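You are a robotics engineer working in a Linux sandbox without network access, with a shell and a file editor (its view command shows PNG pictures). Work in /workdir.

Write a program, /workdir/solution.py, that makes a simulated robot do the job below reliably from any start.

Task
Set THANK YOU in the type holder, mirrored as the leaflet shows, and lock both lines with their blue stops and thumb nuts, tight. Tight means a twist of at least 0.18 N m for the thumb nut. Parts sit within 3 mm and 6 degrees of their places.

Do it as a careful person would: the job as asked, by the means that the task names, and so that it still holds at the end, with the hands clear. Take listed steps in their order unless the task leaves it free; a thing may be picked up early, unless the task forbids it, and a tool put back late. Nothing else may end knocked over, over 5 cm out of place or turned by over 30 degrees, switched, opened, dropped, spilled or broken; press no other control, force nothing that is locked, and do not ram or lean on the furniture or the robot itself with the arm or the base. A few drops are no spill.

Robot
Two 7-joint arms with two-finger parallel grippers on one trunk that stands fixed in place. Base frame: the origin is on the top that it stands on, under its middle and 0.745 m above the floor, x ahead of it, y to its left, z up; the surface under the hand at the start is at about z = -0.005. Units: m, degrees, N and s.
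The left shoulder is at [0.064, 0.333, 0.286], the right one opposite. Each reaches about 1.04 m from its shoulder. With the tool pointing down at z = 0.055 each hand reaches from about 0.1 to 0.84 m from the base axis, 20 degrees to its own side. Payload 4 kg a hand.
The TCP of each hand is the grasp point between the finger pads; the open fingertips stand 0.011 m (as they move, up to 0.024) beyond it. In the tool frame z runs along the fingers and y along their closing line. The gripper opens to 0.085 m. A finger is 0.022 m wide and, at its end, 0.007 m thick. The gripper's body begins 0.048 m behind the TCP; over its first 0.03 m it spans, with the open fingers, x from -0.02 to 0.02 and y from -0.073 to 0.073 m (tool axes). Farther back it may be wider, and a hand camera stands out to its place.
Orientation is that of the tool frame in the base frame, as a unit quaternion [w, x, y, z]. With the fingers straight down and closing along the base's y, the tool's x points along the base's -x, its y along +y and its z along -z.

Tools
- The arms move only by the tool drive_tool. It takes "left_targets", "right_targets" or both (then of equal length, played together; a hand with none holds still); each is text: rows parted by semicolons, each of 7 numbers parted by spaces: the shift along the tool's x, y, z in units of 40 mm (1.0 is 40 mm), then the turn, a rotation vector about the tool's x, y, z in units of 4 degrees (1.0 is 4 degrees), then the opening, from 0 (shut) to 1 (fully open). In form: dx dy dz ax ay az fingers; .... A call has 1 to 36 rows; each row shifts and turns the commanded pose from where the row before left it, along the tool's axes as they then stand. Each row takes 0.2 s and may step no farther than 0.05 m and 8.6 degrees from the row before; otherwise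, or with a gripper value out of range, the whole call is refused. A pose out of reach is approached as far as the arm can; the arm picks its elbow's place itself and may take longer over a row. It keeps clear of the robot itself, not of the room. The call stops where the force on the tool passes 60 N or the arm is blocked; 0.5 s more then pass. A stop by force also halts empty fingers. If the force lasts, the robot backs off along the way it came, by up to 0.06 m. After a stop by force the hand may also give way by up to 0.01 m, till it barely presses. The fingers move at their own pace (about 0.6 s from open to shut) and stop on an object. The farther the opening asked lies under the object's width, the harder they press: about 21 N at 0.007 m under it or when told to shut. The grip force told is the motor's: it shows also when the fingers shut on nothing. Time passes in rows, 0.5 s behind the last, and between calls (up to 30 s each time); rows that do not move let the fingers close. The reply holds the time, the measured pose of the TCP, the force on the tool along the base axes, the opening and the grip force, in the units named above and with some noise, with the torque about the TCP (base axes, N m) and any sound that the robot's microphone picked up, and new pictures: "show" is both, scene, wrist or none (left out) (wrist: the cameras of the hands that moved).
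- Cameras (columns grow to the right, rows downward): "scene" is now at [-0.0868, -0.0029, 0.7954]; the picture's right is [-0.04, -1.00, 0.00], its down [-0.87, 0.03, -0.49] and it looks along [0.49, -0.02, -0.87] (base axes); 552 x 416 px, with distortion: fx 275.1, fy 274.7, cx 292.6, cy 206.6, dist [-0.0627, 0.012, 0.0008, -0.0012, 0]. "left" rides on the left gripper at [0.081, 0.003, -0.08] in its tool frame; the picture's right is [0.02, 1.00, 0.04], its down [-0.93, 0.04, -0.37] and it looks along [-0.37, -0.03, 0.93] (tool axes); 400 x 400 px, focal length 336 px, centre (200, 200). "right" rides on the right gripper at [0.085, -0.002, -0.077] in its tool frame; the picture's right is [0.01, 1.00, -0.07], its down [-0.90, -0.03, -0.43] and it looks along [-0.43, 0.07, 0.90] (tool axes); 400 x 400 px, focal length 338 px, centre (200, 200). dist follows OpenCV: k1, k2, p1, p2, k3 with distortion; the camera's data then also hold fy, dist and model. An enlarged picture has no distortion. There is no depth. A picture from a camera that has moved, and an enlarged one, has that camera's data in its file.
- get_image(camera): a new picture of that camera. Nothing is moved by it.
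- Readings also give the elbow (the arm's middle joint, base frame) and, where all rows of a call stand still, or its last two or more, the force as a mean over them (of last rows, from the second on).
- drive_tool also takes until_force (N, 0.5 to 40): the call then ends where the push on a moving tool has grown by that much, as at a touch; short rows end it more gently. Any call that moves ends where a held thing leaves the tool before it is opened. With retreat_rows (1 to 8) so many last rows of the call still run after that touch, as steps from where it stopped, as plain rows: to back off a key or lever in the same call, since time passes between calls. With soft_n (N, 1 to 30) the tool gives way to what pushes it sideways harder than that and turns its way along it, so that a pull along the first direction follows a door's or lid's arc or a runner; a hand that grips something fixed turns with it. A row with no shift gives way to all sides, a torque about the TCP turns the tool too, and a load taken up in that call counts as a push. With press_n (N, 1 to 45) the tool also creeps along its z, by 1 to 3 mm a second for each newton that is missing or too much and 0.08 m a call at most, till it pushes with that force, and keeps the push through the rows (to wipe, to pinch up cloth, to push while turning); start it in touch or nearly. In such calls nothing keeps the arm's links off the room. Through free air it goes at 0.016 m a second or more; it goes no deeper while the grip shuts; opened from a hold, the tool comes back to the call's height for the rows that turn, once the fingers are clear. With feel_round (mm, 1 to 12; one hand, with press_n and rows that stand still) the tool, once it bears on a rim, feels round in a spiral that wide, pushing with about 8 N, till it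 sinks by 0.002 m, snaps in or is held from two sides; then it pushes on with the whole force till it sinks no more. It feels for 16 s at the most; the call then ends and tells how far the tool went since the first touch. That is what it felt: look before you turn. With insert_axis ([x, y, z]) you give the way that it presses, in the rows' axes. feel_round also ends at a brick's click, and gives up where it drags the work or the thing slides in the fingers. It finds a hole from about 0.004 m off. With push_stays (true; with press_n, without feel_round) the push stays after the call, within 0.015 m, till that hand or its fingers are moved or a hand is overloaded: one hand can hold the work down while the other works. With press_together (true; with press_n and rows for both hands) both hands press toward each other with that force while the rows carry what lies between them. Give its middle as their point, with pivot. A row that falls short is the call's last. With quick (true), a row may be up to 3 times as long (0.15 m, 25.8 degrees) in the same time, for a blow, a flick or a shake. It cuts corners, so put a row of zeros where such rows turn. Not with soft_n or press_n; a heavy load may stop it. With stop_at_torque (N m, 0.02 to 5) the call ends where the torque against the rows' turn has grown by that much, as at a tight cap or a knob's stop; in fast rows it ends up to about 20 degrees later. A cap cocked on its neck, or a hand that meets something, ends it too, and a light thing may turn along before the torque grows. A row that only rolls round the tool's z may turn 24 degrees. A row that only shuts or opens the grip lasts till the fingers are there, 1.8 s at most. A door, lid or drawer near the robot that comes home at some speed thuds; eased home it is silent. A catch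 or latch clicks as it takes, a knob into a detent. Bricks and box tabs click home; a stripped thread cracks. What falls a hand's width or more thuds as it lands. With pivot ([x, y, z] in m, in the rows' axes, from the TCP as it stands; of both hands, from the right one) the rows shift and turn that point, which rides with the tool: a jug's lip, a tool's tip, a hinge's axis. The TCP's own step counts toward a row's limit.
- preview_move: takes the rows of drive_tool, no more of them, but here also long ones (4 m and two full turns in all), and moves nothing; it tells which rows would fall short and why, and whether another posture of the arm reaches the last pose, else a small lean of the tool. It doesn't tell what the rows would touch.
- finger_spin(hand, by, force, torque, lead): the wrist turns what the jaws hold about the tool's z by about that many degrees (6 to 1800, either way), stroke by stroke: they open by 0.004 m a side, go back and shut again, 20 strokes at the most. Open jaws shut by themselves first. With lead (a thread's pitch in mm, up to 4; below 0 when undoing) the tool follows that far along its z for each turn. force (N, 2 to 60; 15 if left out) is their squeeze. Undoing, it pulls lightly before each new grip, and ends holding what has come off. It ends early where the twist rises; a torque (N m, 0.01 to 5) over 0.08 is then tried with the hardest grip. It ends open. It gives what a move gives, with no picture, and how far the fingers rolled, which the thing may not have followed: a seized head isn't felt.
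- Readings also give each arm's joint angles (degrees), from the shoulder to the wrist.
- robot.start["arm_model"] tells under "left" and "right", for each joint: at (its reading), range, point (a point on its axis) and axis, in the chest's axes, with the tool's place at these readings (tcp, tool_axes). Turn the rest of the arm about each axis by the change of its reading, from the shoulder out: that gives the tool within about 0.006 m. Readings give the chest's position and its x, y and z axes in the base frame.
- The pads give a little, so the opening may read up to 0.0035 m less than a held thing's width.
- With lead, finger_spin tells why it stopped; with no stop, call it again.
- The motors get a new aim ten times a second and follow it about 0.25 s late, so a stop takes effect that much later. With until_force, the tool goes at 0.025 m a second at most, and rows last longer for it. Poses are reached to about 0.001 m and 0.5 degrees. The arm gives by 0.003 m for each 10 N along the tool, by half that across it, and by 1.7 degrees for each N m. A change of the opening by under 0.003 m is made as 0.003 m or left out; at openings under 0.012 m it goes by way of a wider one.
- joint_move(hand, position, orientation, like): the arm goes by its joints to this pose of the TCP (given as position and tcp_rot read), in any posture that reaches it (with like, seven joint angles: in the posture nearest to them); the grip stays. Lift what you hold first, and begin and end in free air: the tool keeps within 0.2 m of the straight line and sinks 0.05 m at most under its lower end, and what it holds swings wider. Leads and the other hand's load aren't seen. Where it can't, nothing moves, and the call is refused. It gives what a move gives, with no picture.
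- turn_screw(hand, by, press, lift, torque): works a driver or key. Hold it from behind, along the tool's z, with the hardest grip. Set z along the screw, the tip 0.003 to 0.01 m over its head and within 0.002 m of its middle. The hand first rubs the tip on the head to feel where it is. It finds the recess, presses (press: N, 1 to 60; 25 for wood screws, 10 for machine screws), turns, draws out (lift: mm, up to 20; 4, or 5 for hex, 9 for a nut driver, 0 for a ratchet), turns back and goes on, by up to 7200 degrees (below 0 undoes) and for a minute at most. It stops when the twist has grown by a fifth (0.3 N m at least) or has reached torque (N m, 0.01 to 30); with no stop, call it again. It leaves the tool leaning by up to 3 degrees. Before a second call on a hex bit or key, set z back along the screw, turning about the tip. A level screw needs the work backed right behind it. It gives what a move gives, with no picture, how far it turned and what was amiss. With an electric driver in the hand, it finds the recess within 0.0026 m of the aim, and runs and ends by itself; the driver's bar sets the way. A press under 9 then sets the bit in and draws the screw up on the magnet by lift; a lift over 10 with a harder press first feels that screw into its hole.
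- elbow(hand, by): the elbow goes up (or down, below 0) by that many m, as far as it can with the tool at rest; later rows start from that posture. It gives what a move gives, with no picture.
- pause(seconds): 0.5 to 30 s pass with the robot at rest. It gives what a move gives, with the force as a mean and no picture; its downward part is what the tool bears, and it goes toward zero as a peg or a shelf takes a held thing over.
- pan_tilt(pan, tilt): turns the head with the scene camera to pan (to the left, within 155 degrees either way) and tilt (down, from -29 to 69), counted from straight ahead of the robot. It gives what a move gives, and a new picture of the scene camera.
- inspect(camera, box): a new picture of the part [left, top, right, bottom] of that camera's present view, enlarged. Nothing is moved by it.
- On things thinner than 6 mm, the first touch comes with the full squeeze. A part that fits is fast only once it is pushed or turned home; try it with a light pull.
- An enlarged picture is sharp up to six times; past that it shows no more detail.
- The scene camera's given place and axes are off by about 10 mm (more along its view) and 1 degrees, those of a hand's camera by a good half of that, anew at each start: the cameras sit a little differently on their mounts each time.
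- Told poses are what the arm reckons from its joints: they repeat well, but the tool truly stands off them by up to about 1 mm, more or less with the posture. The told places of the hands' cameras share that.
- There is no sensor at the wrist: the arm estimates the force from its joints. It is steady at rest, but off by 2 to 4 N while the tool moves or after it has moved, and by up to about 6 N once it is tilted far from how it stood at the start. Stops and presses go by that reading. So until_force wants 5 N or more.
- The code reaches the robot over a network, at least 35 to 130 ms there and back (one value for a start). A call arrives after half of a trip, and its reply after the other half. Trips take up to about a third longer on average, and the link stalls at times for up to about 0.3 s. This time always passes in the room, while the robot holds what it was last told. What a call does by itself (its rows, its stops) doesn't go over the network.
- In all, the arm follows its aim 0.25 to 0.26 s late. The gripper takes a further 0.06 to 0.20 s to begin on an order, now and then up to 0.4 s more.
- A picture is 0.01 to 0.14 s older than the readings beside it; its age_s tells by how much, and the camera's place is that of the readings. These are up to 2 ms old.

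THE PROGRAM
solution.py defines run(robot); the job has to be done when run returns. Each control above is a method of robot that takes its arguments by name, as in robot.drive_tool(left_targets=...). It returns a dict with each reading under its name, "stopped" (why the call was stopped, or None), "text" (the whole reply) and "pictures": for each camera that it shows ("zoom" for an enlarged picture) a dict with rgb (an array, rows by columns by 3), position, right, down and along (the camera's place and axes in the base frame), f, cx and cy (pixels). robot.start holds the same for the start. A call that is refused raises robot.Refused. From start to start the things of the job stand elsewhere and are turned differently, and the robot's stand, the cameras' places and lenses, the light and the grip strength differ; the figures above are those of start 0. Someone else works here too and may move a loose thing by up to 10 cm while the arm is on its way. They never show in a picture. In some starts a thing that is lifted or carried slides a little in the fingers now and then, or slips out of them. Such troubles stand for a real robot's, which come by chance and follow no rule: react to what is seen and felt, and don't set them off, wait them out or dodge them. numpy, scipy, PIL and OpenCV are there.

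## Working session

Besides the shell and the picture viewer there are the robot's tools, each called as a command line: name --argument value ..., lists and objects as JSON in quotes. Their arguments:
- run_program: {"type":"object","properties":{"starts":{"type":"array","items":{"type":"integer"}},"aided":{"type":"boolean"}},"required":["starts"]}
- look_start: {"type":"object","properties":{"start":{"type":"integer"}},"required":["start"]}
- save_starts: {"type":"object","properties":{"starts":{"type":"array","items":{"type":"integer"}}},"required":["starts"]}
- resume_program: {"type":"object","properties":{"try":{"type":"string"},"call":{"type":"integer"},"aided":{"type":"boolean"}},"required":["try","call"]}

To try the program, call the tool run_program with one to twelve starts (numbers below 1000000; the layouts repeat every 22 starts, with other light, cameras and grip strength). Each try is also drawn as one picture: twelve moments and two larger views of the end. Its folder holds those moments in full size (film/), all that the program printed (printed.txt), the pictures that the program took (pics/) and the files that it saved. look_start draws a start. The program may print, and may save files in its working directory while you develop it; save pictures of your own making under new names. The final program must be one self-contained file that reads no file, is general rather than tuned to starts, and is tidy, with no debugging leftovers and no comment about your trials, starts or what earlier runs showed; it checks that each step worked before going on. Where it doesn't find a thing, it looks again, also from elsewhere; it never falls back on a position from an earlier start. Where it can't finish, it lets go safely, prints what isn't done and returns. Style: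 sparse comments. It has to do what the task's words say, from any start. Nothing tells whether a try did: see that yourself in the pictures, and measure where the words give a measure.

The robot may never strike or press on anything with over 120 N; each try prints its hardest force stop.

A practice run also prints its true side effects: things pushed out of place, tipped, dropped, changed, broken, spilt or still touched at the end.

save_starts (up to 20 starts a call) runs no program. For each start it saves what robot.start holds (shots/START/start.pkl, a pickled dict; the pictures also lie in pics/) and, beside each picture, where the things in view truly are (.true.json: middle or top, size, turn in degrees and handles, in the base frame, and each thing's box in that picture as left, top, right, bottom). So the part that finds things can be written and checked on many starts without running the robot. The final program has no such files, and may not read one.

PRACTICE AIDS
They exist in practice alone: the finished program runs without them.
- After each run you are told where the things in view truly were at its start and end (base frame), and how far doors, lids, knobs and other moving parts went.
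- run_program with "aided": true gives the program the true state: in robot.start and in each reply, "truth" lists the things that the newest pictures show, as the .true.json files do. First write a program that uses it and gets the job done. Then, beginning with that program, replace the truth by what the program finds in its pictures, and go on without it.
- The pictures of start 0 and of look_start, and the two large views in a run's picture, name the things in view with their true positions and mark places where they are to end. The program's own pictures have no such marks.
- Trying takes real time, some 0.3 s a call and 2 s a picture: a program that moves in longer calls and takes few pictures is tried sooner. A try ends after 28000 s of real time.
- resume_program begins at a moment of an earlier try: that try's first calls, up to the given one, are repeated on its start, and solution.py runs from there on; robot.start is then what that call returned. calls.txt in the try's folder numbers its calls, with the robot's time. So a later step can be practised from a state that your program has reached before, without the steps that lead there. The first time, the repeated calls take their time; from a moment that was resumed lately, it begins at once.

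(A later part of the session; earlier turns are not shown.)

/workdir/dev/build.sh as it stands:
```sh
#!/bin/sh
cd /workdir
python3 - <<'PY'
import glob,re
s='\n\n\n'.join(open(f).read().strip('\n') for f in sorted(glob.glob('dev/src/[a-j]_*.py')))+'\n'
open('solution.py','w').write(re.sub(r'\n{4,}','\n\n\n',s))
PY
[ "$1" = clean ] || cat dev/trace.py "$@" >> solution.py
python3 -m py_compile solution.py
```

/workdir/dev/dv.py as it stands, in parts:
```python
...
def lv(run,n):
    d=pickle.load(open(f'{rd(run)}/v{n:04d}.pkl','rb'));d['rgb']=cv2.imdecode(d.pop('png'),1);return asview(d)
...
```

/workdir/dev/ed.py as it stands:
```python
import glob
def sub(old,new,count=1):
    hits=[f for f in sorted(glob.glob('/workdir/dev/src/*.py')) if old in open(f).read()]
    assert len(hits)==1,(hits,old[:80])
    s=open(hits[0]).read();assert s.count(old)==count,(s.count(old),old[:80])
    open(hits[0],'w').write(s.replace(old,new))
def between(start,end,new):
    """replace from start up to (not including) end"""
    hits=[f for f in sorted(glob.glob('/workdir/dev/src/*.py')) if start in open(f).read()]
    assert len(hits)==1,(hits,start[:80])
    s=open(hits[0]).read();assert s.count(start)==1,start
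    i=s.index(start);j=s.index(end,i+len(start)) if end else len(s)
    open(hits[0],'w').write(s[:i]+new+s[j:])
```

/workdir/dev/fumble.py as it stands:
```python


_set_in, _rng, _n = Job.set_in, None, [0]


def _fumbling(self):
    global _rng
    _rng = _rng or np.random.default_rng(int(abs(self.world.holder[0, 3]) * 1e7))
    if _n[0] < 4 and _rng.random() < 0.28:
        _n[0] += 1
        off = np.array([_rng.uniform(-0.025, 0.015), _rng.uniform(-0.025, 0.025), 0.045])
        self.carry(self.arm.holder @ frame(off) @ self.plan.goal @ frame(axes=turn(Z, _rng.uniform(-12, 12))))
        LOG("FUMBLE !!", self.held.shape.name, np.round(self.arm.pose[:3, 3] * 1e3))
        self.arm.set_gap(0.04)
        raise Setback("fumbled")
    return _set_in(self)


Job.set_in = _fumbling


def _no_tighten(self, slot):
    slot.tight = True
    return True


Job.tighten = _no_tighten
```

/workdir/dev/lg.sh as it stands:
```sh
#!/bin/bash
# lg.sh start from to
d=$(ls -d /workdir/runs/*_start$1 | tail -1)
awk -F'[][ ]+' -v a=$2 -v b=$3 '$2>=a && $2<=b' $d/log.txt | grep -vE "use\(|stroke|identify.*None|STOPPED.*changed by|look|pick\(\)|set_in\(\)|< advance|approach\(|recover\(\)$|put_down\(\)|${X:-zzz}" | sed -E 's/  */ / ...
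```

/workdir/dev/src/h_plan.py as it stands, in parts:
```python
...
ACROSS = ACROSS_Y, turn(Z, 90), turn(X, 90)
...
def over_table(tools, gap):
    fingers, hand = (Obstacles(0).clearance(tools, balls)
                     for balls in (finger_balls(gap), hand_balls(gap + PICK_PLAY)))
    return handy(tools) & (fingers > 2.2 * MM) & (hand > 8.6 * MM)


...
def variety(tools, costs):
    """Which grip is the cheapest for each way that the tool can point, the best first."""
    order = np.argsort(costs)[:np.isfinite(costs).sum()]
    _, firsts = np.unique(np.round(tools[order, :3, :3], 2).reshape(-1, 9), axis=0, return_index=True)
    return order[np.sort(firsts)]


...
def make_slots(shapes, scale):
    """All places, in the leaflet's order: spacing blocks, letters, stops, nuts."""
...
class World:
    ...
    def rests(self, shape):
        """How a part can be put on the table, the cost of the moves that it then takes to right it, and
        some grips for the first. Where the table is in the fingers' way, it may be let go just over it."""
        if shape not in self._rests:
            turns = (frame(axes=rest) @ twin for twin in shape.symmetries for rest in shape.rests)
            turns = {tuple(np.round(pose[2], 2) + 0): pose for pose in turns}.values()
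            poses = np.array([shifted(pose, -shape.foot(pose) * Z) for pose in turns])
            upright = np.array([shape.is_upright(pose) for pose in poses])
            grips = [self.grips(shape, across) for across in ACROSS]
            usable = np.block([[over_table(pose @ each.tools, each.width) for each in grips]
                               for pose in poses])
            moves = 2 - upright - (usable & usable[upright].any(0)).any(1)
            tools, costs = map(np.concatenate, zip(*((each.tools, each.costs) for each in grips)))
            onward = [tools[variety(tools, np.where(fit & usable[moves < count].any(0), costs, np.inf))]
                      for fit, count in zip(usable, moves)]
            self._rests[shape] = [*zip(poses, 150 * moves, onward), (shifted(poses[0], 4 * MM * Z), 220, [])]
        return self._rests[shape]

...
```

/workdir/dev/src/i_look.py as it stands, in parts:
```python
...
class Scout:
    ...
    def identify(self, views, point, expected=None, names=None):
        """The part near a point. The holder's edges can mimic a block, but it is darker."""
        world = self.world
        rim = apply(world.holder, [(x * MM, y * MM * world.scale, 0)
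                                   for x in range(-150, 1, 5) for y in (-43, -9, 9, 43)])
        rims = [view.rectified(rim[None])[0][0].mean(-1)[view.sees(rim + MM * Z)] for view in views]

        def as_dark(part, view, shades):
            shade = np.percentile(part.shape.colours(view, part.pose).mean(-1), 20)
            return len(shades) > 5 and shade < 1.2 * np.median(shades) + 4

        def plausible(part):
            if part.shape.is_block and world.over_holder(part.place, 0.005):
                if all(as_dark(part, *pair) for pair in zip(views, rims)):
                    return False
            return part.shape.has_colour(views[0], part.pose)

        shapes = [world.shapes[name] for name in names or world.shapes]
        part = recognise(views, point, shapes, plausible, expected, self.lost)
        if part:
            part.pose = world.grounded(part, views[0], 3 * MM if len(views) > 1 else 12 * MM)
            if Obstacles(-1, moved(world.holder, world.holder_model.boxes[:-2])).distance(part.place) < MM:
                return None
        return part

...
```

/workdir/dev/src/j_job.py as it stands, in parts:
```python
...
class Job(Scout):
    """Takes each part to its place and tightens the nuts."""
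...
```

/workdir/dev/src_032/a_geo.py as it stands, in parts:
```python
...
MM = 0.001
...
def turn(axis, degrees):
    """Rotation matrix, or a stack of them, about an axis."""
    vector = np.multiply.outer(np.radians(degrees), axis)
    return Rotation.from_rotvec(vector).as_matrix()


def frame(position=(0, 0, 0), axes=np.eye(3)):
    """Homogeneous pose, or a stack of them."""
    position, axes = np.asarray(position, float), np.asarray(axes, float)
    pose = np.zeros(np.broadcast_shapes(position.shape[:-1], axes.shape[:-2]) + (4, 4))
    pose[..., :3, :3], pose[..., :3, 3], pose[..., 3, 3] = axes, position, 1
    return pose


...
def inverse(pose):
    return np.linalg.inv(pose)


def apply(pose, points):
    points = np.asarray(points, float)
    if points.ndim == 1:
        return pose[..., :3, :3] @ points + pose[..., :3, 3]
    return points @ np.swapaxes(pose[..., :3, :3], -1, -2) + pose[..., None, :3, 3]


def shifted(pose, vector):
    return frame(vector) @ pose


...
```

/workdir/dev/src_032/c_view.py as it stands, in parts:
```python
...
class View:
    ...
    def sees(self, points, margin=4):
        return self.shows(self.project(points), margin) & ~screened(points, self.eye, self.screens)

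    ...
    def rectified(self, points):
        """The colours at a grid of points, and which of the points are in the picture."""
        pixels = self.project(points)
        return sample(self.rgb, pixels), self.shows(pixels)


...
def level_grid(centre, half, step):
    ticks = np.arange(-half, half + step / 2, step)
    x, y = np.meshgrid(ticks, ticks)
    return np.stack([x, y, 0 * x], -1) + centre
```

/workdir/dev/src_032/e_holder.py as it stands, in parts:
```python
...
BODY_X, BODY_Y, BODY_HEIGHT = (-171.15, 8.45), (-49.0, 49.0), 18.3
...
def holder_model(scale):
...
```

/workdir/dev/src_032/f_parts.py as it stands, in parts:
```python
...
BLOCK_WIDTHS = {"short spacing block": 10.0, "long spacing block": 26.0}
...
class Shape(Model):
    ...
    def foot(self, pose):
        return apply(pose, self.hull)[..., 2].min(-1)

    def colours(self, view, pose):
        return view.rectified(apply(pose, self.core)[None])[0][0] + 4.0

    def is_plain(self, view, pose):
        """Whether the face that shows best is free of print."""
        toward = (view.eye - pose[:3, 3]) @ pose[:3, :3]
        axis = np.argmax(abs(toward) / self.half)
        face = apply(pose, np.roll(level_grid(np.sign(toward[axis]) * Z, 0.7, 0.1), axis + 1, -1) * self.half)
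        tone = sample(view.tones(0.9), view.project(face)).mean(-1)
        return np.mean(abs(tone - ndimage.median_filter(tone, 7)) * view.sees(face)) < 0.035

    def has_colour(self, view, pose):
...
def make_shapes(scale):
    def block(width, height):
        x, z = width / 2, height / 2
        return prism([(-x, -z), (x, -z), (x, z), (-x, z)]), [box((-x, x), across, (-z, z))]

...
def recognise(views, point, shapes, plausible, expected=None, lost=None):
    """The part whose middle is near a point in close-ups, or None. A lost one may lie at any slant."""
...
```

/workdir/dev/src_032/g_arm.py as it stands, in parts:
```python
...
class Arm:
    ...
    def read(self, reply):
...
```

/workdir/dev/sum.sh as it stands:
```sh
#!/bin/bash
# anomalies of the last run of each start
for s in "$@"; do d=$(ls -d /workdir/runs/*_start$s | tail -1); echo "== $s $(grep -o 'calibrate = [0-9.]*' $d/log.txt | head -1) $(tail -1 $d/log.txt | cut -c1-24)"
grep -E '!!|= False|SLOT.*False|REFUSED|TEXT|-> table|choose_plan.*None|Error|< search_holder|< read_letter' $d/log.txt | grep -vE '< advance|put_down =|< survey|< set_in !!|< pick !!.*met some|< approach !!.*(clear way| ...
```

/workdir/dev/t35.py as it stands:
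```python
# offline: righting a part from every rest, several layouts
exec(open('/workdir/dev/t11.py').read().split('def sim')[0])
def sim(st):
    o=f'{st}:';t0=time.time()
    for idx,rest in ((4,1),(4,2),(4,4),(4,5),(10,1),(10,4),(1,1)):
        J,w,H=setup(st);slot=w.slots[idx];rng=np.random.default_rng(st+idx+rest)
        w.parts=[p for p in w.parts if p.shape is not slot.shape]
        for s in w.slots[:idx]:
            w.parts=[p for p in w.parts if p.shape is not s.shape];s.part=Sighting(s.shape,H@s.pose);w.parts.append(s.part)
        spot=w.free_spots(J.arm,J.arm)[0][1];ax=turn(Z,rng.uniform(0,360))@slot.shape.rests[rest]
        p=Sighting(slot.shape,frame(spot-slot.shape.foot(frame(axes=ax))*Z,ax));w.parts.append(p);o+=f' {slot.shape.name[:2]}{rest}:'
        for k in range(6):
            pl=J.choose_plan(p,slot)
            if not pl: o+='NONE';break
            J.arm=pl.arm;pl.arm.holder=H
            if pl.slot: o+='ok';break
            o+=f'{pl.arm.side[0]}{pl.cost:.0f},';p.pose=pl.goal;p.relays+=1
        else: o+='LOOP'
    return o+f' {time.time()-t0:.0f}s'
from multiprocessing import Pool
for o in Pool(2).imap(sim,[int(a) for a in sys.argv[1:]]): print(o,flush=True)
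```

View /workdir/dev/a.png

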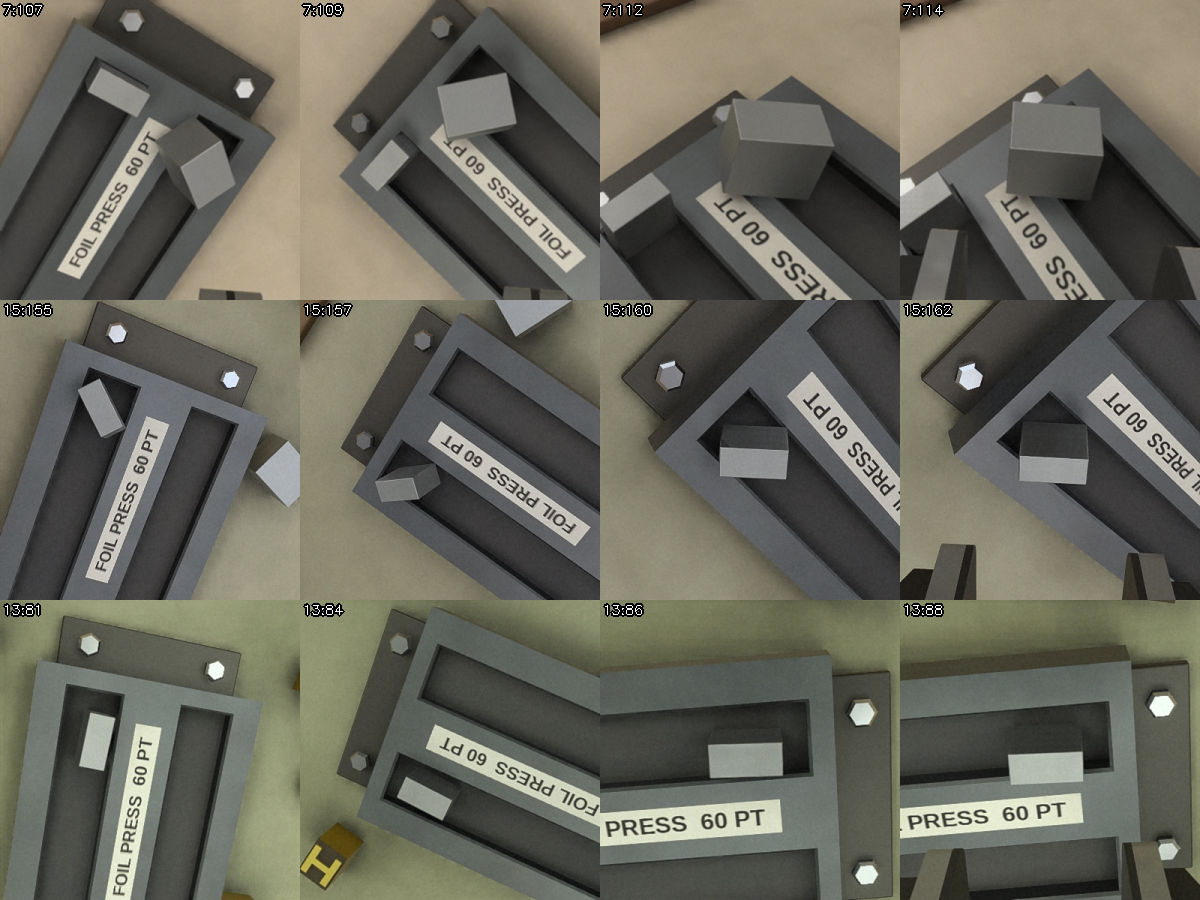

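```bash
cd /workdir && cat > dev/e.py <<'EOF'
from ed import *
between("    def is_plain(self","        tone = sample",'''    def face(self, pose, toward):
        """Points on the face that shows best from a direction."""
        toward = toward @ pose[:3, :3]
        axis = np.argmax(abs(toward) / self.half)
        return apply(pose, np.roll(level_grid(np.sign(toward[axis]) * Z, 0.7, 0.1), axis + 1, -1) * self.half)

    def is_plain(self, view, pose):
        """Whether the face that shows best is free of print."""
        face = self.face(pose, view.eye - pose[:3, 3])
''')
sub('''            shade = np.percentile(part.shape.colours(view, part.pose).mean(-1), 20)
            return len(shades) > 5 and shade < 1.2 * np.median(shades) + 4
''','''            shade = np.percentile(view.rectified(part.shape.face(part.pose, Z))[0].mean(-1), 20)
            return len(shades) > 5 and shade < 1.2 * np.median(shades)
''')
sub("The holder's edges can mimic a block, but it is darker.","The holder's edges can mimic a block, but it is darker than a block's top.")
EOF
python3 dev/e.py; cat > dev/t37.py <<'EOF'
exec(open('/workdir/dev/dv.py').read())
import time,re
def job(run):
    L=open(run+'/log.txt').read()
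    m=re.search(r'calibrate = ([0-9.]+) .*holder pose\[([^\]]*)\]h([-0-9.]+)l',L)
    start=pickle.load(open('shots/1/start.pkl','rb'));R=type('R',(),dict(start=start));J=Job(R);w=J.world
    w.scale=float(m[1]);H=frame(np.array(m[2].split(),float)*MM,turn(Z,float(m[3])));w.holder=H;w.table=H[2,3]-BODY_HEIGHT*w.scale*MM
    w.holder_model=holder_model(w.scale);w.shapes=make_shapes(w.scale);w.slots=make_slots(w.shapes,w.scale)
    return J,w,H,L
def f(p): return p and f"{p.shape.name[:5]} {np.round(p.place*1e3,1)} up{np.round(p.pose[2,:3],2)} s{p.share:.2f} m{p.merit:.0f}"
def ratios(w,p,v):
    rim=apply(w.holder,[(x*MM,y*MM*w.scale,0) for x in range(-150,1,5) for y in (-43,-9,9,43)])
    m=np.median(v.rectified(rim[None])[0][0].mean(-1)[v.sees(rim+MM*Z)])
    return f"old{(np.percentile(p.shape.colours(v,p.pose).mean(-1),20)-4)/m:.2f} new{np.percentile(v.rectified(p.shape.face(p.pose,Z))[0].mean(-1),20)/m:.2f}"
if __name__=='__main__':
  for run,k,pt,a,b in (('runs/032_start7',1,[.364,-.4014,.0192],(107,109),(114,112)),('runs/032_start15',0,[.402,-.4692,.019],(155,157),(162,160)),('runs/032_start13',0,[.3954,-.4087,.0126],(81,84),(88,86)),('runs/029_start89',1,None,(119,121),(121,119))):
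    J,w,H,L=job(run);J.lost=w.slots[k].shape
    pt=apply(H,[-.015,-.022,.008]) if pt is None else np.array(pt)
    p=J.identify([lv(run,n) for n in a],pt);print(run,f(p),[ratios(w,p,lv(run,n)) for n in a+b])
    print('   ',f(J.identify([lv(run,n) for n in b],p.place,p)))
EOF
python3 dev/t37.py
```

```text
runs/032_start7 long  [ 364.  -401.4   19.3] up[ 0.28  0.94 -0.22] s0.86 m113 ['old0.95 new1.48', 'old1.27 new1.28', 'old0.86 new1.40', 'old0.82 new1.38']
    long  [ 364.  -402.2   19.1] up[ 0.29  0.94 -0.19] s0.98 m148
runs/032_start15 short [ 402.  -469.2   19. ] up[-0.08  0.29  0.95] s0.99 m106 ['old1.34 new1.34', 'old0.81 new1.29', 'old0.53 new1.61', 'old0.68 new1.57']
    short [ 401.5 -468.8   19. ] up[-0.08  0.3   0.95] s0.98 m125
runs/032_start13 short [ 395.4 -408.7   12.5] up[0. 0. 1.] s0.93 m101 ['old1.51 new1.51', 'old0.49 new1.49', 'old0.44 new1.55', 'old0.64 new1.34']
    short [ 394.9 -408.1   12.5] up[0. 0. 1.] s0.89 m112
runs/029_start89 long  [ 288.5 -447.9   18.9] up[-0.    0.83 -0.56] s0.98 m117 ['old1.05 new1.26', 'old1.30 new1.75', 'old1.30 new1.75', 'old1.05 new1.26']
    long  [ 287.9 -448.    18.9] up[-0.    0.83 -0.56] s0.94 m129
```

```bash
cd /workdir && cat > dev/t38.py <<'EOF'
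exec(open('/workdir/dev/t37.py').read().split("if __name__")[0])
def go(run):
    J,w,H,L=job(run);out=[]
    C=[(int(m[1]),int(m[2]),np.array(m[3].split(),float)) for l in L.splitlines() if (m:=re.search(r'identify\(\[view(\d+), view(\d+)\], \[([^\]]*)\]\) = None',l)) and int(m[1])<int(m[2])]
    for a,b,q in C[:32][::2]:
        V=[lv(run,a),lv(run,b)]
        for name in BLOCK_WIDTHS:
            sh=w.shapes[name];p=recognise(V,q,[sh],lambda p:sh.has_colour(V[0],p.pose),None,sh)
            if p: out.append(f"  {a} {f(p)} h{np.round(apply(inverse(H),p.place)*1e3)} {[ratios(w,p,v)[8:] for v in V]}")
    return '\n'.join([f'{run} {len(C)}']+out)
from multiprocessing import Pool
for o in Pool(2).imap(go,['runs/032_start7','runs/032_start15','runs/032_start13','runs/029_start89','runs/031_start2','runs/030_start8']): print(o,flush=True)
EOF
timeout 570 python3 dev/t38.py | cut -c1-150
```

```text
runs/032_start7 610
  159 long  [ 386.1 -363.5   30.4] up[-0.11  0.59 -0.8 ] s0.77 m62 h[-22.  25.  20.] ['new0.52', 'new1.00']
  163 short [ 323.6 -385.3   28.5] up[-0.23 -0.01  0.97] s0.73 m48 h[-57. -31.  18.] ['new0.94', 'new0.51']
  163 long  [ 345.  -379.    29.5] up[0. 0. 1.] s0.76 m64 h[-44. -13.  19.] ['new0.47', 'new0.97']
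  163 long  [ 345.  -379.    29.5] up[0. 0. 1.] s0.76 m66 h[-44. -13.  19.] ['new0.48', 'new0.97']
  171 short [ 257.5 -321.5    9.3] up[-0.78 -0.05  0.63] s0.77 m61 h[-149.  -22.   -1.] ['new0.60', 'new0.46']
  171 short [ 285.7 -283.1    7.4] up[-1. -0.  0.] s0.77 m48 h[-150.   25.   -3.] ['new0.58', 'new0.45']
  171 long  [ 289.6 -285.7    8.5] up[ 0.1   0.99 -0.04] s0.77 m69 h[-146.   26.   -2.] ['new0.62', 'new0.40']
  458 long  [ 363.3 -401.7   19. ] up[ 0.28  0.94 -0.18] s0.99 m112 h[-16. -20.   8.] ['new1.08', 'new1.38']
runs/032_start15 213
  90 short [ 372.4 -504.6   11.6] up[-1. -0.  0.] s0.83 m74 h[ -8. -23.  -2.] ['new0.44', 'new0.50']
  90 long  [ 371.6 -501.3   18. ] up[ 0.04  0.86 -0.5 ] s0.85 m59 h[-11. -21.   4.] ['new0.54', 'new0.45']
  90 short [ 404.6 -472.6   11.2] up[-1.  0.  0.] s0.76 m54 h[-8. 23. -3.] ['new0.49', 'new0.42']
  90 long  [ 404.2 -469.8   31.3] up[ 0.04  0.96 -0.29] s0.85 m55 h[-10.  24.  17.] ['new0.51', 'new0.91']
  99 long  [ 332.2 -422.7   32.2] up[0.09 0.1  0.99] s0.74 m53 h[-94.   6.  18.] ['new1.01', 'new0.61']
  103 short [ 279.2 -410.7   12.3] up[-1.  0.  0.] s0.78 m71 h[-140.  -23.   -2.] ['new0.38', 'new0.59']
  103 long  [ 316.1 -383.2   17.1] up[-0. -0.  1.] s0.77 m71 h[-134.   23.    3.] ['new0.48', 'new0.41']
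runs/032_start13 111
  91 long  [ 368.3 -438.2   25.2] up[ 0.11  0.88 -0.46] s0.77 m49 h[-14. -18.  15.] ['new0.59', 'new0.57']
  100 long  [ 369.3 -439.5   13. ] up[0. 0. 1.] s0.72 m52 h[-12. -18.   3.] ['new0.58', 'new0.45']
  118 short [ 366.9 -446.6    7.3] up[-1. -0.  0.] s0.82 m62 h[ -9. -25.  -3.] ['new0.49', 'new0.52']
  118 long  [ 363.2 -445.6    2.6] up[-0.02  0.47  0.88] s0.84 m67 h[-12. -27.  -8.] ['new0.57', 'new0.56']
  118 short [ 366.9 -446.6    7.4] up[-1. -0.  0.] s0.82 m61 h[ -9. -25.  -3.] ['new0.49', 'new0.51']
  118 long  [ 363.2 -445.6    2.6] up[-0.02  0.47  0.88] s0.83 m67 h[-12. -27.  -8.] ['new0.57', 'new0.56']
  127 short [ 367.8 -444.    11.4] up[-1. -0. -0.] s0.77 m57 h[-10. -23.   1.] ['new0.55', 'new0.48']
  127 long  [ 372.5 -436.3   34.3] up[-0.02  0.95 -0.32] s0.82 m52 h[-13. -14.  24.] ['new0.56', 'new0.94']
  131 long  [ 382.  -388.9   11.5] up[-0. -0.  1.] s0.78 m49 h[-42.  25.   1.] ['new0.48', 'new0.44']
  131 short [ 360.2 -391.3   16.1] up[-0.45  0.9  -0.02] s0.78 m53 h[-54.   7.   6.] ['new0.70', 'new0.98']
runs/029_start89 68
  119 short [ 274.5 -430.3   24.1] up[-0.68 -0.09  0.73] s0.76 m62 h[-40. -18.  12.] ['new0.54', 'new0.78']
  119 long  [ 288.2 -448.    18. ] up[-0.    0.83 -0.56] s0.98 m118 h[-17. -20.   6.] ['new1.26', 'new1.74']
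  119 long  [ 318.6 -416.9   35. ] up[0.12 0.52 0.85] s0.77 m49 h[-20.  24.  23.] ['new0.49', 'new0.89']
  119 long  [ 288.2 -448.    18. ] up[-0.    0.83 -0.56] s0.98 m118 h[-17. -20.   6.] ['new1.26', 'new1.75']
  119 short [ 327.3 -430.    15.1] up[-0.  1.  0.] s0.76 m79 h[-4. 21.  3.] ['new1.84', 'new1.71']
  119 long  [ 288.2 -448.    18. ] up[-0.    0.83 -0.56] s0.98 m118 h[-17. -20.   6.] ['new1.26', 'new1.75']
  123 long  [ 270.6 -431.4   17.7] up[ 0.05  0.89 -0.45] s0.77 m67 h[-42. -21.   5.] ['new0.50', 'new0.40']
  123 long  [ 279.8 -424.2   36. ] up[-0.05  0.98 -0.17] s0.80 m77 h[-41. -10.  24.] ['new0.52', 'new0.99']
  127 long  [ 242.8 -334.    14.5] up[-0. -0.  1.] s0.89 m63 h[-132.   23.    2.] ['new0.52', 'new0.44']
  131 long  [ 242.  -332.6   14.8] up[-0. -0.  1.] s0.78 m78 h[-134.   24.    3.] ['new0.51', 'new0.43']
runs/031_start2 58
  104 long  [ 396.1 -375.9   15.8] up[0.09 0.29 0.95] s0.80 m55 h[-24.  25.   4.] ['new0.51', 'new0.34']
runs/030_start8 59
  444 long  [371.9 191.1   2.3] up[0.18 0.31 0.93] s0.76 m53 h[-148.   26.   -8.] ['new0.53', 'new0.46']
  444 long  [372.  191.1   2.4] up[0.18 0.31 0.93] s0.76 m55 h[-148.   26.   -8.] ['new0.53', 'new0.45']
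  444 long  [372.  191.    2.7] up[0.15 0.31 0.94] s0.78 m57 h[-148.   26.   -8.] ['new0.53', 'new0.45']
```

```bash
cd /workdir && grep -E 'identify.*= <(short|long)' runs/032_start13/log.txt | sed -E 's/  */ /g; s/ spacing block//; s/\([0-9.]*s\)//' | cut -c1-140 | sed -n '8,16p'; grep -E 'identify.*= <(short|long)' runs/032_start15/log.txt | sed -E 's/  */ /g; s/ spacing block//; s/\([0-9.]*s\)//' | cut -c1-140 | tail -6; N=16 W=100 dev/sum.sh 11 18
```

```text
[ 111 236s] identify([view109, view111], [ 0.3888 -0.3946 0.0181]) = <short [ 394.9 -408.1 12.6] yaw38.4 tilt0 s0.97 m108> 
[ 120 262s] identify([view118, view120], [ 0.3888 -0.3946 0.0181]) = <short [ 394.9 -408.2 12.6] yaw38.3 tilt0 s0.94 m107> 
[ 120 262s] identify([view118, view120], [ 0.3974 -0.4043 0.0181]) = <short [ 394.9 -408.2 12.6] yaw38.3 tilt0 s0.94 m107> 
[ 120 262s] identify([view118, view120], [ 0.3866 -0.4313 0.0181]) = <short [ 394.8 -409.9 14.5] yaw38.6 tilt90 s0.82 m49> 
[ 120 262s] identify([view118, view120], [ 0.4061 -0.414 0.0181]) = <short [ 394.9 -408.2 12.6] yaw38.3 tilt0 s1.00 m107> 
[ 129 296s] identify([view127, view129], [ 0.3888 -0.3946 0.0181]) = <short [ 394.8 -408.4 12.6] yaw38.3 tilt0 s0.97 m108> 
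[ 129 296s] identify([view127, view129], [ 0.3974 -0.4043 0.0181]) = <short [ 394.8 -408.4 12.6] yaw38.3 tilt0 s0.97 m108> 
[ 129 296s] identify([view127, view129], [ 0.4061 -0.414 0.0181]) = <short [ 393.9 -408.9 12.6] yaw38.4 tilt0 s1.00 m79> 
[ 160 422s] identify([view160], [ 0.4564 -0.4824 0.0043]) = <short [ 456.9 -487.5 7.6] yaw-91.7 tilt98 s0.78 m33> 
[ 723 2007s] identify([view723], [ 0.3726 -0.6069 0.0092]) = <long [ 375.5 -605.7 8.1] yaw129.2 tilt9 s0.74 m48> 
[ 787 2153s] identify([view787], [ 0.6758 -0.0984 0.0092]) = <short [ 666.7 -111. 5.3] yaw142.7 tilt111 s0.78 m38> 
[ 788 2153s] identify([view788], [0.4806 0.0832 0.0092]) = <short [495.4 88.6 5.9] yaw44.4 tilt0 s0.79 m35> 
[ 790 2153s] identify([view790], [0.4983 0.1437 0.0092]) = <short [493.9 156.3 5.9] yaw134.7 tilt0 s0.87 m42> 
[ 866 2364s] identify([view866], [ 0.3406 -0.5305 0.0059]) = <long [ 338.6 -530.5 5.9] yaw19.3 tilt0 s1.00 m85> 
[ 956 2553s] identify([view956], [ 0.3332 -0.5093 0.0092]) = <long [ 338. -529.3 5.9] yaw19.5 tilt0 s0.97 m61> 
== 11 calibrate = 0.957 [ 681   1643s] cpu 403.2
[ 94] choose_plan(the short 1) = <plan right c62 lean40 -> table [0.19 0.006 0.003]> 
[ 107] TEXT heard: thud
[ 110] check_hold() !! the short slipped out
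[ 144] choose_plan(the short 1) = <plan right c75 lean40 -> table [0.2 0.006 0.003]> 
[ 157] travel !! the held thing left the tool
[ 157] < put_down !! the held thing left the tool
[ 162] choose_plan(the short 1) = <plan right c77 lean50 -> table [0.12 0.136 0.003]> 
[ 191] FUMBLE !! short [ 272. -433. 84.]
[ 198] < search_holder = True 
[ 198] choose_plan(the short 1) = <plan left c141 lean150 -> table [0.35 0.056 0.003]> 
[ 239] travel !! the right arm fell short
[ 270] travel !! the held thing left the tool
[ 286] FUMBLE !! long [ 254. -454. 86.]
[ 293] < search_holder = True 
[ 321] FUMBLE !! T [ 299. -418. 84.]
[ 328] < search_holder = True 
== 18 calibrate = 0.9104 [ 622   1839s] cpu 1064.
[ 180] < pick !! the N is not between the fingers
[ 183] choose_plan(the N 1) = <plan right c39 lean30 -> table [0.182 0.014 0.003]> 
[ 187] < approach !! the N is not as it was
[ 191] choose_plan(the N 1) = <plan right c39 lean20 -> table [0.202 0.094 0.003]> 
[ 297] FUMBLE !! U [ 348. -349. 82.]
[ 304] < search_holder = True 
[ 370] FUMBLE !! nut [ 339. -275. 82.]
[ 390] < search_holder = False 
[ 397] choose_plan(the nut 1) = <plan right c323 lean90 -> table [0.182 0.014 0.004]> 
[ 411] choose_plan(the nut 1) = <plan right c472 lean90 -> table [ 0.322 -0.576 0.004]> 
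[ 415] < approach !! the nut is not as it was
[ 419] choose_plan(the nut 1) = <plan right c321 lean90 -> table [ 0.322 -0.576 0.004]> 
[ 423] < approach !! the nut is not as it was
[ 424] choose_plan(the nut 1) = <plan right c322 lean90 -> table [ 0.322 -0.576 0.004]> 
[ 428] < approach !! the nut is not as it was
[ 432] choose_plan(the nut 1) = <plan right c321 lean90 -> table [ 0.322 -0.576 0.004]> 
```

```bash
cd /workdir && X="travel|overlook|advance|find|search_h|recover|lower|reach|survey" N=34 W=110 dev/lg.sh 18 391 560
```

```text
[ 396] id = <short [ 107.2 -294.5 -2.8] yaw0.7 tilt90 s0.79 m31> 
[ 397] id = <nut [ 361.6 -255.9 3.7] yaw53.3 tilt90 s0.81 m49> 
[ 397] choose_plan(the nut of line 1) = <plan right c323 grip[-26.7 0. -0. ] lean90 -> table [0.182 0.014 0.00
[ 401] id = <nut [ 361.2 -254.8 3.7] yaw62.9 tilt90 s0.85 m69> 
[ 401] < approach = <nut [ 361.2 -254.8 3.7] yaw62.9 tilt90 s0.81 m49> 
[ 405] < pick  at [ 361.1 -254.7 70.4]h-26.9l0.2 F[ 0.9 -1. -1.6] open11.2 
[ 407] check_hold() = view407 grip [-26.9 0.6 -0.3]h-90.0l90.0 
[ 411] < put_down = False 
[ 411] choose_plan(the nut of line 1) = <plan right c472 grip[-18.3 -0. 0. ] lean90 -> table [ 0.322 -0.576 0.
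[ 415] < approach !! the nut is not as it was
[ 419] id = <nut [182.1 15.6 3.7] yaw-109.3 tilt90 s0.77 m31> 
[ 419] choose_plan(the nut of line 1) = <plan right c321 grip[-12.3 12.3 0. ] lean90 -> table [ 0.322 -0.576 0
[ 423] id = <nut [182.4 16.6 3.7] yaw160.4 tilt90 s0.87 m58> 
[ 423] < approach !! the nut is not as it was
[ 424] choose_plan(the nut of line 1) = <plan right c322 grip[-18.3 -0. 0. ] lean90 -> table [ 0.322 -0.576 0.
[ 428] < approach !! the nut is not as it was
[ 432] id = <nut [182.3 15.3 3.7] yaw70.8 tilt90 s0.79 m32> 
[ 432] choose_plan(the nut of line 1) = <plan right c321 grip[-12.3 12.3 0. ] lean90 -> table [ 0.322 -0.576 0
[ 436] < approach !! the nut is not as it was
[ 440] id = <nut [183. 17.3 3.7] yaw158.6 tilt90 s0.66 m24> 
[ 446] id = <nut [180.9 14.7 3.7] yaw-19.0 tilt90 s0.77 m30> 
[ 449] id = <nut [181.6 16.7 3.7] yaw70.8 tilt90 s0.89 m50> 
[ 449] choose_plan(the nut of line 1) = <plan right c321 grip[-12.3 12.3 0. ] lean90 -> table [ 0.322 -0.576 0
[ 453] id = <nut [182.4 16.3 3.7] yaw70.6 tilt90 s0.86 m57> 
[ 453] < approach = <nut [182.4 16.3 3.7] yaw70.6 tilt90 s0.89 m50> 
[ 457] < pick  at [182.6 16.3 60.9]h70.9l0.2 F[ 1.2 -1.5 -1.4] open11.2 
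[ 460] check_hold() = view460 grip [-12.2 12.1 0.2]h45.0l90.0 
[ 464] < put_down = False 
[ 464] choose_plan(the nut of line 1) = <plan right c421 grip[-9.4 9.4 19.8] lean30 -> table [0.242 0.064 0.00
[ 469] id = <nut [ 320.9 -575.8 3.7] yaw-48.8 tilt90 s0.79 m117> 
[ 469] < approach = <nut [ 320.9 -575.8 3.7] yaw-48.8 tilt90 s0.89 m50> 
[ 473] < pick  at [ 305.6 -588.9 57.1]h41.0l60.4 F[ 0.1 0. -2.2] open23.2 
[ 477] check_hold() = view477 grip [-9.2 9.2 20.7]h135.0l29.6 
[ 481] < put_down = False 
```

```bash
cd /workdir && cat > dev/e.py <<'EOF'
from ed import *
sub("shade < 1.2 * np.median(shades)","shade < 1.15 * np.median(shades)")
between("            poses = np.array([shifted(pose, -shape.foot(pose) * Z) for pose in turns])","        return self._rests[shape]",'''            poses = [shifted(pose, -shape.foot(pose) * Z) for pose in turns]
            upright = np.array([*map(shape.is_upright, poses), False])
            poses.append(shifted(poses[0], 4 * MM * Z))
            grips = [self.grips(shape, across) for across in ACROSS]
            usable = np.block([[over_table(pose @ each.tools, each.width) for each in grips]
                               for pose in poses])
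            efforts = 150 * (2 - upright - (usable & usable[upright].any(0)).any(1))
            efforts[-1] = 200
            tools, costs = map(np.concatenate, zip(*((each.tools, each.costs) for each in grips)))
            onward = [tools[variety(tools, np.where(fit & usable[efforts < effort].any(0), costs, np.inf))]
                      for fit, effort in zip(usable, efforts)]
            self._rests[shape] = [*zip(poses, efforts, onward)]
''')
EOF
python3 dev/e.py; awk 'length>110' dev/src/*.py; sed -i 's/((4,1),(4,2),(4,4),(4,5),(10,1),(10,4),(1,1))/((4,2),(4,5),(10,1),(10,4),(0,2),(12,1))/' dev/t35.py; timeout 500 python3 dev/t35.py 18 3; dev/build.sh dev/fumble.py
```

```text
        """The part near a point. The holder's edges can mimic a block, but it is darker than a block's top."""
18: A2:r60,ok A5:r211,r58,ok st1:r225,r60,ok st4:r321,r384,r59,ok sh2:r183,r159,ok nu1:r327,ok 111s
3: A2:r168,r62,ok A5:r217,r67,ok st1:r234,r55,ok st4:r329,r387,r62,ok sh2:r188,r162,ok nu1:r287,ok 105s
```

```bash
cd /workdir && cat > dev/e.py <<'EOF'
from ed import *
sub("The holder's edges can mimic a block, but it is darker than a block's top.","The holder's edges can mimic a block, but a block's top is lighter.")
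EOF
python3 dev/e.py; awk 'length>110' dev/src/*.py; dev/build.sh dev/fumble.py; cp -r dev/src dev/src_033
```

```text
(no output)
```

run_program --starts '[7,15,13,1,4,10,14,17]'

```text
start 7: the program ran to its end; ended at 1104 s after 498 calls; force stops 0; side effects: none; picture: runs/033_start7/film.png
truly, at the start (base frame, m): letter t type middle [0.422, -0.694, 0.003], turned -68.0 degrees; letter h type middle [0.552, -0.449, 0.003], turned -36.0 degrees; letter a type middle [0.457, -0.57, 0.011], turned 166.0 degrees; letter n type middle [0.558, -0.601, 0.011], turned 158.0 degrees; letter k type middle [0.64, -0.504, 0.003], turned 153.0 degrees; letter y type middle [0.514, -0.397, 0.003], turned 7.0 degrees; letter o type middle [0.205, -0.386, 0.003], turned 149.0 degrees; letter u type middle [0.301, -0.477, 0.003], turned 20.0 degrees; end stop middle [0.351, -0.257, 0.001], turned -40.0 degrees; long spacing block middle [0.208, -0.186, 0.001], turned -79.0 degrees; end stop middle [0.067, -0.191, 0.001], turned 160.0 degrees; thumb nut middle [0.15, -0.328, -0.002], turned -164.0 degrees; type board middle [0.487, -0.554, -0.004], turned -59.0 degrees; leaflet middle [0.555, -0.186, 0.135], turned -53.0 degrees
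truly, at the end (base frame, m): letter t type middle [0.389, -0.367, 0.015], turned -39.0 degrees; letter h type middle [0.377, -0.358, 0.015], turned -39.0 degrees; letter a type middle [0.363, -0.347, 0.015], turned -39.0 degrees; letter n type middle [0.349, -0.335, 0.015], turned 141.0 degrees; letter k type middle [0.337, -0.325, 0.015], turned -39.0 degrees; letter y type middle [0.346, -0.393, 0.015], turned -39.0 degrees; letter o type middle [0.332, -0.382, 0.015], turned 141.0 degrees; letter u type middle [0.318, -0.372, 0.015], turned -39.0 degrees; short spacing block middle [0.399, -0.375, 0.013], turned -39.0 degrees; end stop middle [0.31, -0.304, 0.013], turned -39.0 degrees; long spacing block middle [0.363, -0.407, 0.013], turned 141.0 degrees; end stop middle [0.293, -0.351, 0.013], turned -39.0 degrees; thumb nut middle [0.302, -0.297, 0.023], turned -176.0 degrees; thumb nut middle [0.284, -0.344, 0.023], turned -36.0 degrees
THANK YOU is set and both lines are locked.

start 15: the program ran to its end; ended at 2409 s after 916 calls; force stops 0; side effects: none; picture: runs/033_start15/film.png
truly, at the start (base frame, m): letter t type middle [0.657, -0.637, 0.008], turned 42.0 degrees; letter h type middle [0.349, -0.727, 0.008], turned -52.0 degrees; letter a type middle [0.618, -0.614, 0.008], turned 97.0 degrees; letter n type middle [0.266, -0.28, 0.008], turned -28.0 degrees; letter y type middle [0.545, -0.595, 0.008], turned -159.0 degrees; letter o type middle [0.397, -0.62, 0.016], turned -141.0 degrees; letter u type middle [0.333, -0.61, 0.008], turned -160.0 degrees; short spacing block middle [0.238, -0.632, 0.006], turned 10.0 degrees; end stop middle [0.175, -0.553, 0.006], turned -133.0 degrees; long spacing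 block middle [0.34, -0.53, 0.006], turned 20.0 degrees; end stop middle [0.053, -0.167, 0.006], turned 138.0 degrees; thumb nut middle [0.221, -0.352, 0.003], turned -13.0 degrees; leaflet middle [0.537, -0.301, 0.122], turned -42.0 degrees; type board middle [0.472, -0.646, 0.001], turned -51.0 degrees
truly, at the end (base frame, m): letter t type middle [0.399, -0.467, 0.019], turned -45.0 degrees; letter h type middle [0.388, -0.456, 0.019], turned -45.0 degrees; letter a type middle [0.377, -0.445, 0.019], turned -45.0 degrees; letter n type middle [0.365, -0.433, 0.019], turned -45.0 degrees; letter k type middle [0.354, -0.422, 0.019], turned -45.0 degrees; letter y type middle [0.356, -0.487, 0.019], turned -45.0 degrees; letter o type middle [0.344, -0.475, 0.019], turned 135.0 degrees; letter u type middle [0.333, -0.463, 0.019], turned -45.0 degrees; short spacing block middle [0.407, -0.475, 0.017], turned -45.0 degrees; end stop middle [0.332, -0.4, 0.017], turned -46.0 degrees; long spacing block middle [0.37, -0.501, 0.017], turned -45.0 degrees; end stop middle [0.312, -0.442, 0.017], turned -45.0 degrees; thumb nut middle [0.221, -0.352, 0.003], turned -13.0 degrees; thumb nut middle [0.208, 0.011, 0.008], turned 71.0 degrees
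Stopped because the nut of line 1 could not be set. Not done: the nut of line 1 is not set; the nut of line 2 is not set.

start 13: the program ran to its end; ended at 906 s after 426 calls; force stops 0; side effects: none; picture: runs/033_start13/film.png
truly, at the start (base frame, m): letter t type middle [0.51, -0.749, 0.003], turned -127.0 degrees; letter h type middle [0.458, -0.398, 0.003], turned 118.0 degrees; letter a type middle [0.284, -0.406, 0.003], turned 128.0 degrees; letter n type middle [0.495, -0.6, 0.011], turned 150.0 degrees; letter k type middle [0.345, -0.507, 0.003], turned -60.0 degrees; letter y type middle [0.596, -0.579, 0.003], turned 169.0 degrees; letter o type middle [0.505, -0.465, 0.003], turned 3.0 degrees; letter u type middle [0.38, -0.716, 0.003], turned -152.0 degrees; short spacing block middle [0.323, -0.542, 0.001], turned 136.0 degrees; end stop middle [0.371, -0.164, 0.001], turned 61.0 degrees; long spacing block middle [0.29, -0.251, 0.001], turned -67.0 degrees; thumb nut middle [0.303, -0.482, -0.002], turned -159.0 degrees; type board middle [0.484, -0.591, -0.004], turned -45.0 degrees; leaflet middle [0.594, -0.293, 0.115], turned -45.0 degrees
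truly, at the end (base frame, m): letter h type middle [0.387, -0.396, 0.015], turned 131.0 degrees; letter a type middle [0.376, -0.383, 0.015], turned -49.0 degrees; letter n type middle [0.364, -0.37, 0.015], turned 132.0 degrees; letter k type middle [0.353, -0.357, 0.015], turned -48.0 degrees; letter o type middle [0.339, -0.413, 0.015], turned -49.0 degrees; letter u type middle [0.327, -0.4, 0.015], turned -48.0 degrees; end stop middle [0.306, -0.376, 0.013], turned -48.0 degrees; long spacing block middle [0.364, -0.443, 0.013], turned -49.0 degrees; end stop middle [0.331, -0.332, 0.013], turned -48.0 degrees; thumb nut middle [0.298, -0.367, 0.023], turned -119.0 degrees; thumb nut middle [0.324, -0.325, 0.023], turned -84.0 degrees; leaflet middle [0.594, -0.293, 0.115], turned -45.0 degrees
THANK YOU is set and both lines are locked.

start 1: the program ran to its end; ended at 1198 s after 517 calls; force stops 0; side effects: none; picture: runs/033_start1/film.png
truly, at the start (base frame, m): letter h type middle [0.524, -0.72, 0.005], turned -179.0 degrees; letter a type middle [0.342, -0.686, 0.014], turned -130.0 degrees; letter n type middle [0.377, -0.644, 0.014], turned 49.0 degrees; letter k type middle [0.252, -0.594, 0.014], turned 113.0 degrees; letter y type middle [0.366, -0.491, 0.005], turned 7.0 degrees; letter o type middle [0.39, -0.399, 0.005], turned 110.0 degrees; letter u type middle [0.441, -0.527, 0.005], turned 17.0 degrees; short spacing block middle [0.119, -0.196, 0.003], turned -101.0 degrees; end stop middle [0.331, -0.276, 0.003], turned 73.0 degrees; thumb nut middle [0.232, -0.249, 0.0], turned 47.0 degrees; leaflet middle [0.395, -0.14, 0.126], turned -49.0 degrees; type board middle [0.306, -0.639, -0.001],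 turned -18.0 degrees
truly, at the end (base frame, m): 
THANK YOU is set and both lines are locked.

start 4: the program ran to its end; ended at 2555 s after 1032 calls; force stops 0; side effects: none; picture: runs/033_start4/film.png
truly, at the start (base frame, m): letter t type middle [0.625, -0.579, 0.005], turned 163.0 degrees; letter h type middle [0.378, -0.541, 0.002], turned -143.0 degrees; letter a type middle [0.33, -0.597, 0.005], turned -107.0 degrees; letter n type middle [0.373, -0.272, 0.005], turned -96.0 degrees; letter k type middle [0.401, -0.666, 0.005], turned -177.0 degrees; letter y type middle [0.551, -0.464, 0.005], turned -46.0 degrees; letter o type middle [0.584, -0.662, 0.005], turned -176.0 degrees; letter u type middle [0.441, -0.447, 0.014], turned 14.0 degrees; short spacing block middle [0.203, -0.41, 0.003], turned 174.0 degrees; end stop middle [0.279, -0.531, 0.003], turned 180.0 degrees; long spacing block middle [0.251, -0.43, 0.003], turned -94.0 degrees; end stop middle [0.179, -0.148, 0.003], turned 102.0 degrees; thumb nut middle [0.168, -0.358, 0.0], turned 124.0 degrees; thumb nut middle [0.219, -0.241, 0.0], turned 64.0 degrees; type board middle [0.461, -0.512, -0.002], turned -46.0 degrees; leaflet middle [0.507, -0.165, 0.135], turned -37.0 degrees
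truly, at the end (base frame, m): letter t type middle [0.38, -0.375, 0.017], turned -43.0 degrees; letter h type middle [0.369, -0.364, 0.017], turned 137.0 degrees; letter a type middle [0.356, -0.351, 0.017], turned -43.0 degrees; letter n type middle [0.343, -0.339, 0.017], turned -43.0 degrees; letter k type middle [0.33, -0.328, 0.017], turned -43.0 degrees; letter y type middle [0.335, -0.398, 0.017], turned -43.0 degrees; letter o type middle [0.321, -0.386, 0.017], turned 137.0 degrees; letter u type middle [0.308, -0.374, 0.017], turned -42.0 degrees; short spacing block middle [0.39, -0.383, 0.015], turned 137.0 degrees; end stop middle [0.284, -0.351, 0.015], turned -43.0 degrees; long spacing block middle [0.351, -0.413, 0.015], turned -43.0 degrees; end stop middle [0.305, -0.305, 0.015], turned -43.0 degrees; thumb nut middle [0.298, -0.297, 0.025], turned -90.0 degrees; thumb nut middle [0.276, -0.344, 0.025], turned 108.0 degrees
THANK YOU is set and both lines are locked.

start 10: the program ran to its end; ended at 2051 s after 906 calls; force stops 0; side effects: none; picture: runs/033_start10/film.png
truly, at the start (base frame, m): letter t type middle [0.647, 0.532, 0.019], turned -53.0 degrees; letter h type middle [0.712, 0.476, 0.011], turned 100.0 degrees; letter a type middle [0.507, 0.202, 0.011], turned -174.0 degrees; letter n type middle [0.376, 0.21, 0.011], turned 176.0 degrees; letter k type middle [0.491, 0.307, 0.011], turned -26.0 degrees; letter y type middle [0.515, 0.711, 0.011], turned -24.0 degrees; letter o type middle [0.525, 0.346, 0.011], turned 157.0 degrees; letter u type middle [0.466, 0.263, 0.011], turned 49.0 degrees; short spacing block middle [0.285, 0.276, 0.009], turned 90.0 degrees; end stop middle [0.326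, 0.185, 0.009], turned 114.0 degrees; long spacing block middle [0.376, 0.051, 0.009], turned 59.0 degrees; end stop middle [0.129, 0.155, 0.009], turned -143.0 degrees; thumb nut middle [0.422, 0.129, 0.005], turned 38.0 degrees; thumb nut middle [0.229, 0.09, 0.005], turned -147.0 degrees; leaflet middle [0.21, 0.566, 0.124], turned 62.0 degrees; type board middle [0.584, 0.527, 0.003], turned 39.0 degrees
truly, at the end (base frame, m): letter t type middle [0.428, 0.431, 0.023], turned 49.0 degrees; letter h type middle [0.417, 0.419, 0.023], turned 49.0 degrees; letter a type middle [0.406, 0.405, 0.023], turned 49.0 degrees; letter n type middle [0.393, 0.392, 0.023], turned -131.0 degrees; letter k type middle [0.382, 0.378, 0.023], turned 49.0 degrees; letter y type middle [0.453, 0.385, 0.023], turned 49.0 degrees; letter o type middle [0.441, 0.372, 0.023], turned -131.0 degrees; letter u type middle [0.429, 0.358, 0.023], turned 48.0 degrees; short spacing block middle [0.436, 0.441, 0.021], turned -131.0 degrees; end stop middle [0.36, 0.354, 0.021], turned 48.0 degrees; long spacing block middle [0.468, 0.402, 0.021], turned -131.0 degrees; end stop middle [0.407, 0.332, 0.021], turned 49.0 degrees; thumb nut middle [0.352, 0.345, 0.033], turned -159.0 degrees; thumb nut middle [0.4, 0.324, 0.033], turned 13.0 degrees
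THANK YOU is set and both lines are locked.

start 14: the program ran to its end; ended at 1017 s after 466 calls; force stops 0; side effects: none; picture: runs/033_start14/film.png
truly, at the start (base frame, m): letter t type middle [0.646, 0.422, 0.001], turned -156.0 degrees; letter h type middle [0.757, 0.321, 0.01], turned -76.0 degrees; letter a type middle [0.744, 0.122, 0.001], turned 103.0 degrees; letter n type middle [0.429, -0.015, 0.001], turned 137.0 degrees; letter k type middle [0.598, 0.111, 0.001], turned -121.0 degrees; letter y type middle [0.728, 0.21, 0.001], turned -58.0 degrees; letter o type middle [0.671, 0.126, 0.001], turned -123.0 degrees; letter u type middle [0.564, 0.035, 0.001], turned -100.0 degrees; short spacing block middle [0.375, -0.008, -0.001], turned 66.0 degrees; end stop middle [0.492, 0.056, -0.001], turned -97.0 degrees; long spacing block middle [0.317, -0.037, -0.001], turned 145.0 degrees; end stop middle [0.445, -0.084, -0.001], turned 178.0 degrees; thumb nut middle [0.501, 0.263, -0.004], turned 124.0 degrees; thumb nut middle [0.231, -0.013, -0.004], turned -21.0 degrees; leaflet middle [0.351, 0.421, 0.115], turned 27.0 degrees; type board middle [0.68, 0.291, -0.006], turned 36.0 degrees
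truly, at the end (base frame, m): letter t type middle [0.512, 0.218, 0.013], turned 39.0 degrees; letter h type middle [0.5, 0.208, 0.013], turned 39.0 degrees; letter a type middle [0.487, 0.198, 0.013], turned 39.0 degrees; letter n type middle [0.474, 0.187, 0.013], turned -141.0 degrees; letter k type middle [0.461, 0.177, 0.013], turned 39.0 degrees; letter o type middle [0.515, 0.161, 0.013], turned -141.0 degrees; letter u type middle [0.502, 0.151, 0.013], turned 39.0 degrees; short spacing block middle [0.521, 0.226, 0.011], turned -141.0 degrees; end stop middle [0.437, 0.157, 0.011], turned 39.0 degrees; long spacing block middle [0.544, 0.185, 0.011], turned -141.0 degrees; end stop middle [0.477, 0.131, 0.011], turned 40.0 degrees; thumb nut middle [0.429, 0.151, 0.02], turned -106.0 degrees; thumb nut middle [0.469, 0.125, 0.02], turned 177.0 degrees
THANK YOU is set and both lines are locked.

start 17: the program ran to its end; ended at 1682 s after 699 calls; force stops 0; side effects: none; picture: runs/033_start17/film.png
truly, at the start (base frame, m): 
truly, at the end (base frame, m): letter t type middle [0.39, -0.446, 0.015], turned -47.0 degrees; letter h type middle [0.378, -0.427, 0.019], turned 92.0 degrees; letter a type middle [0.458, -0.386, 0.003], turned 84.0 degrees; letter n type middle [0.486, -0.477, 0.003], turned 27.0 degrees; letter k type middle [0.416, -0.339, 0.003], turned -126.0 degrees; letter y type middle [0.218, -0.517, 0.003], turned -63.0 degrees; letter o type middle [0.368, -0.703, 0.003], turned -56.0 degrees; letter u type middle [0.334, -0.602, 0.003], turned -106.0 degrees; end stop middle [0.096, -0.176, 0.001], turned 175.0 degrees; long spacing block middle [0.358, -0.482, 0.013], turned 134.0 degrees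; end stop middle [0.1, -0.411, 0.001], turned -135.0 degrees; thumb nut middle [0.356, -0.305, -0.003], turned -155.0 degrees; thumb nut middle [0.228, -0.564, -0.003], turned -145.0 degrees
Stopped because no H was found. Not done: the H of line 1 is not set; the A of line 1 is not set; the N of line 1 is not set; the K of line 1 is not set; the Y of line 2 is not set; the O of line 2 is not set; the U of line 2 is not set; the stop of line 1 is not set; the stop of line 2 is not set; the nut of line 1 is not set; the nut of line 2 is not set.
```

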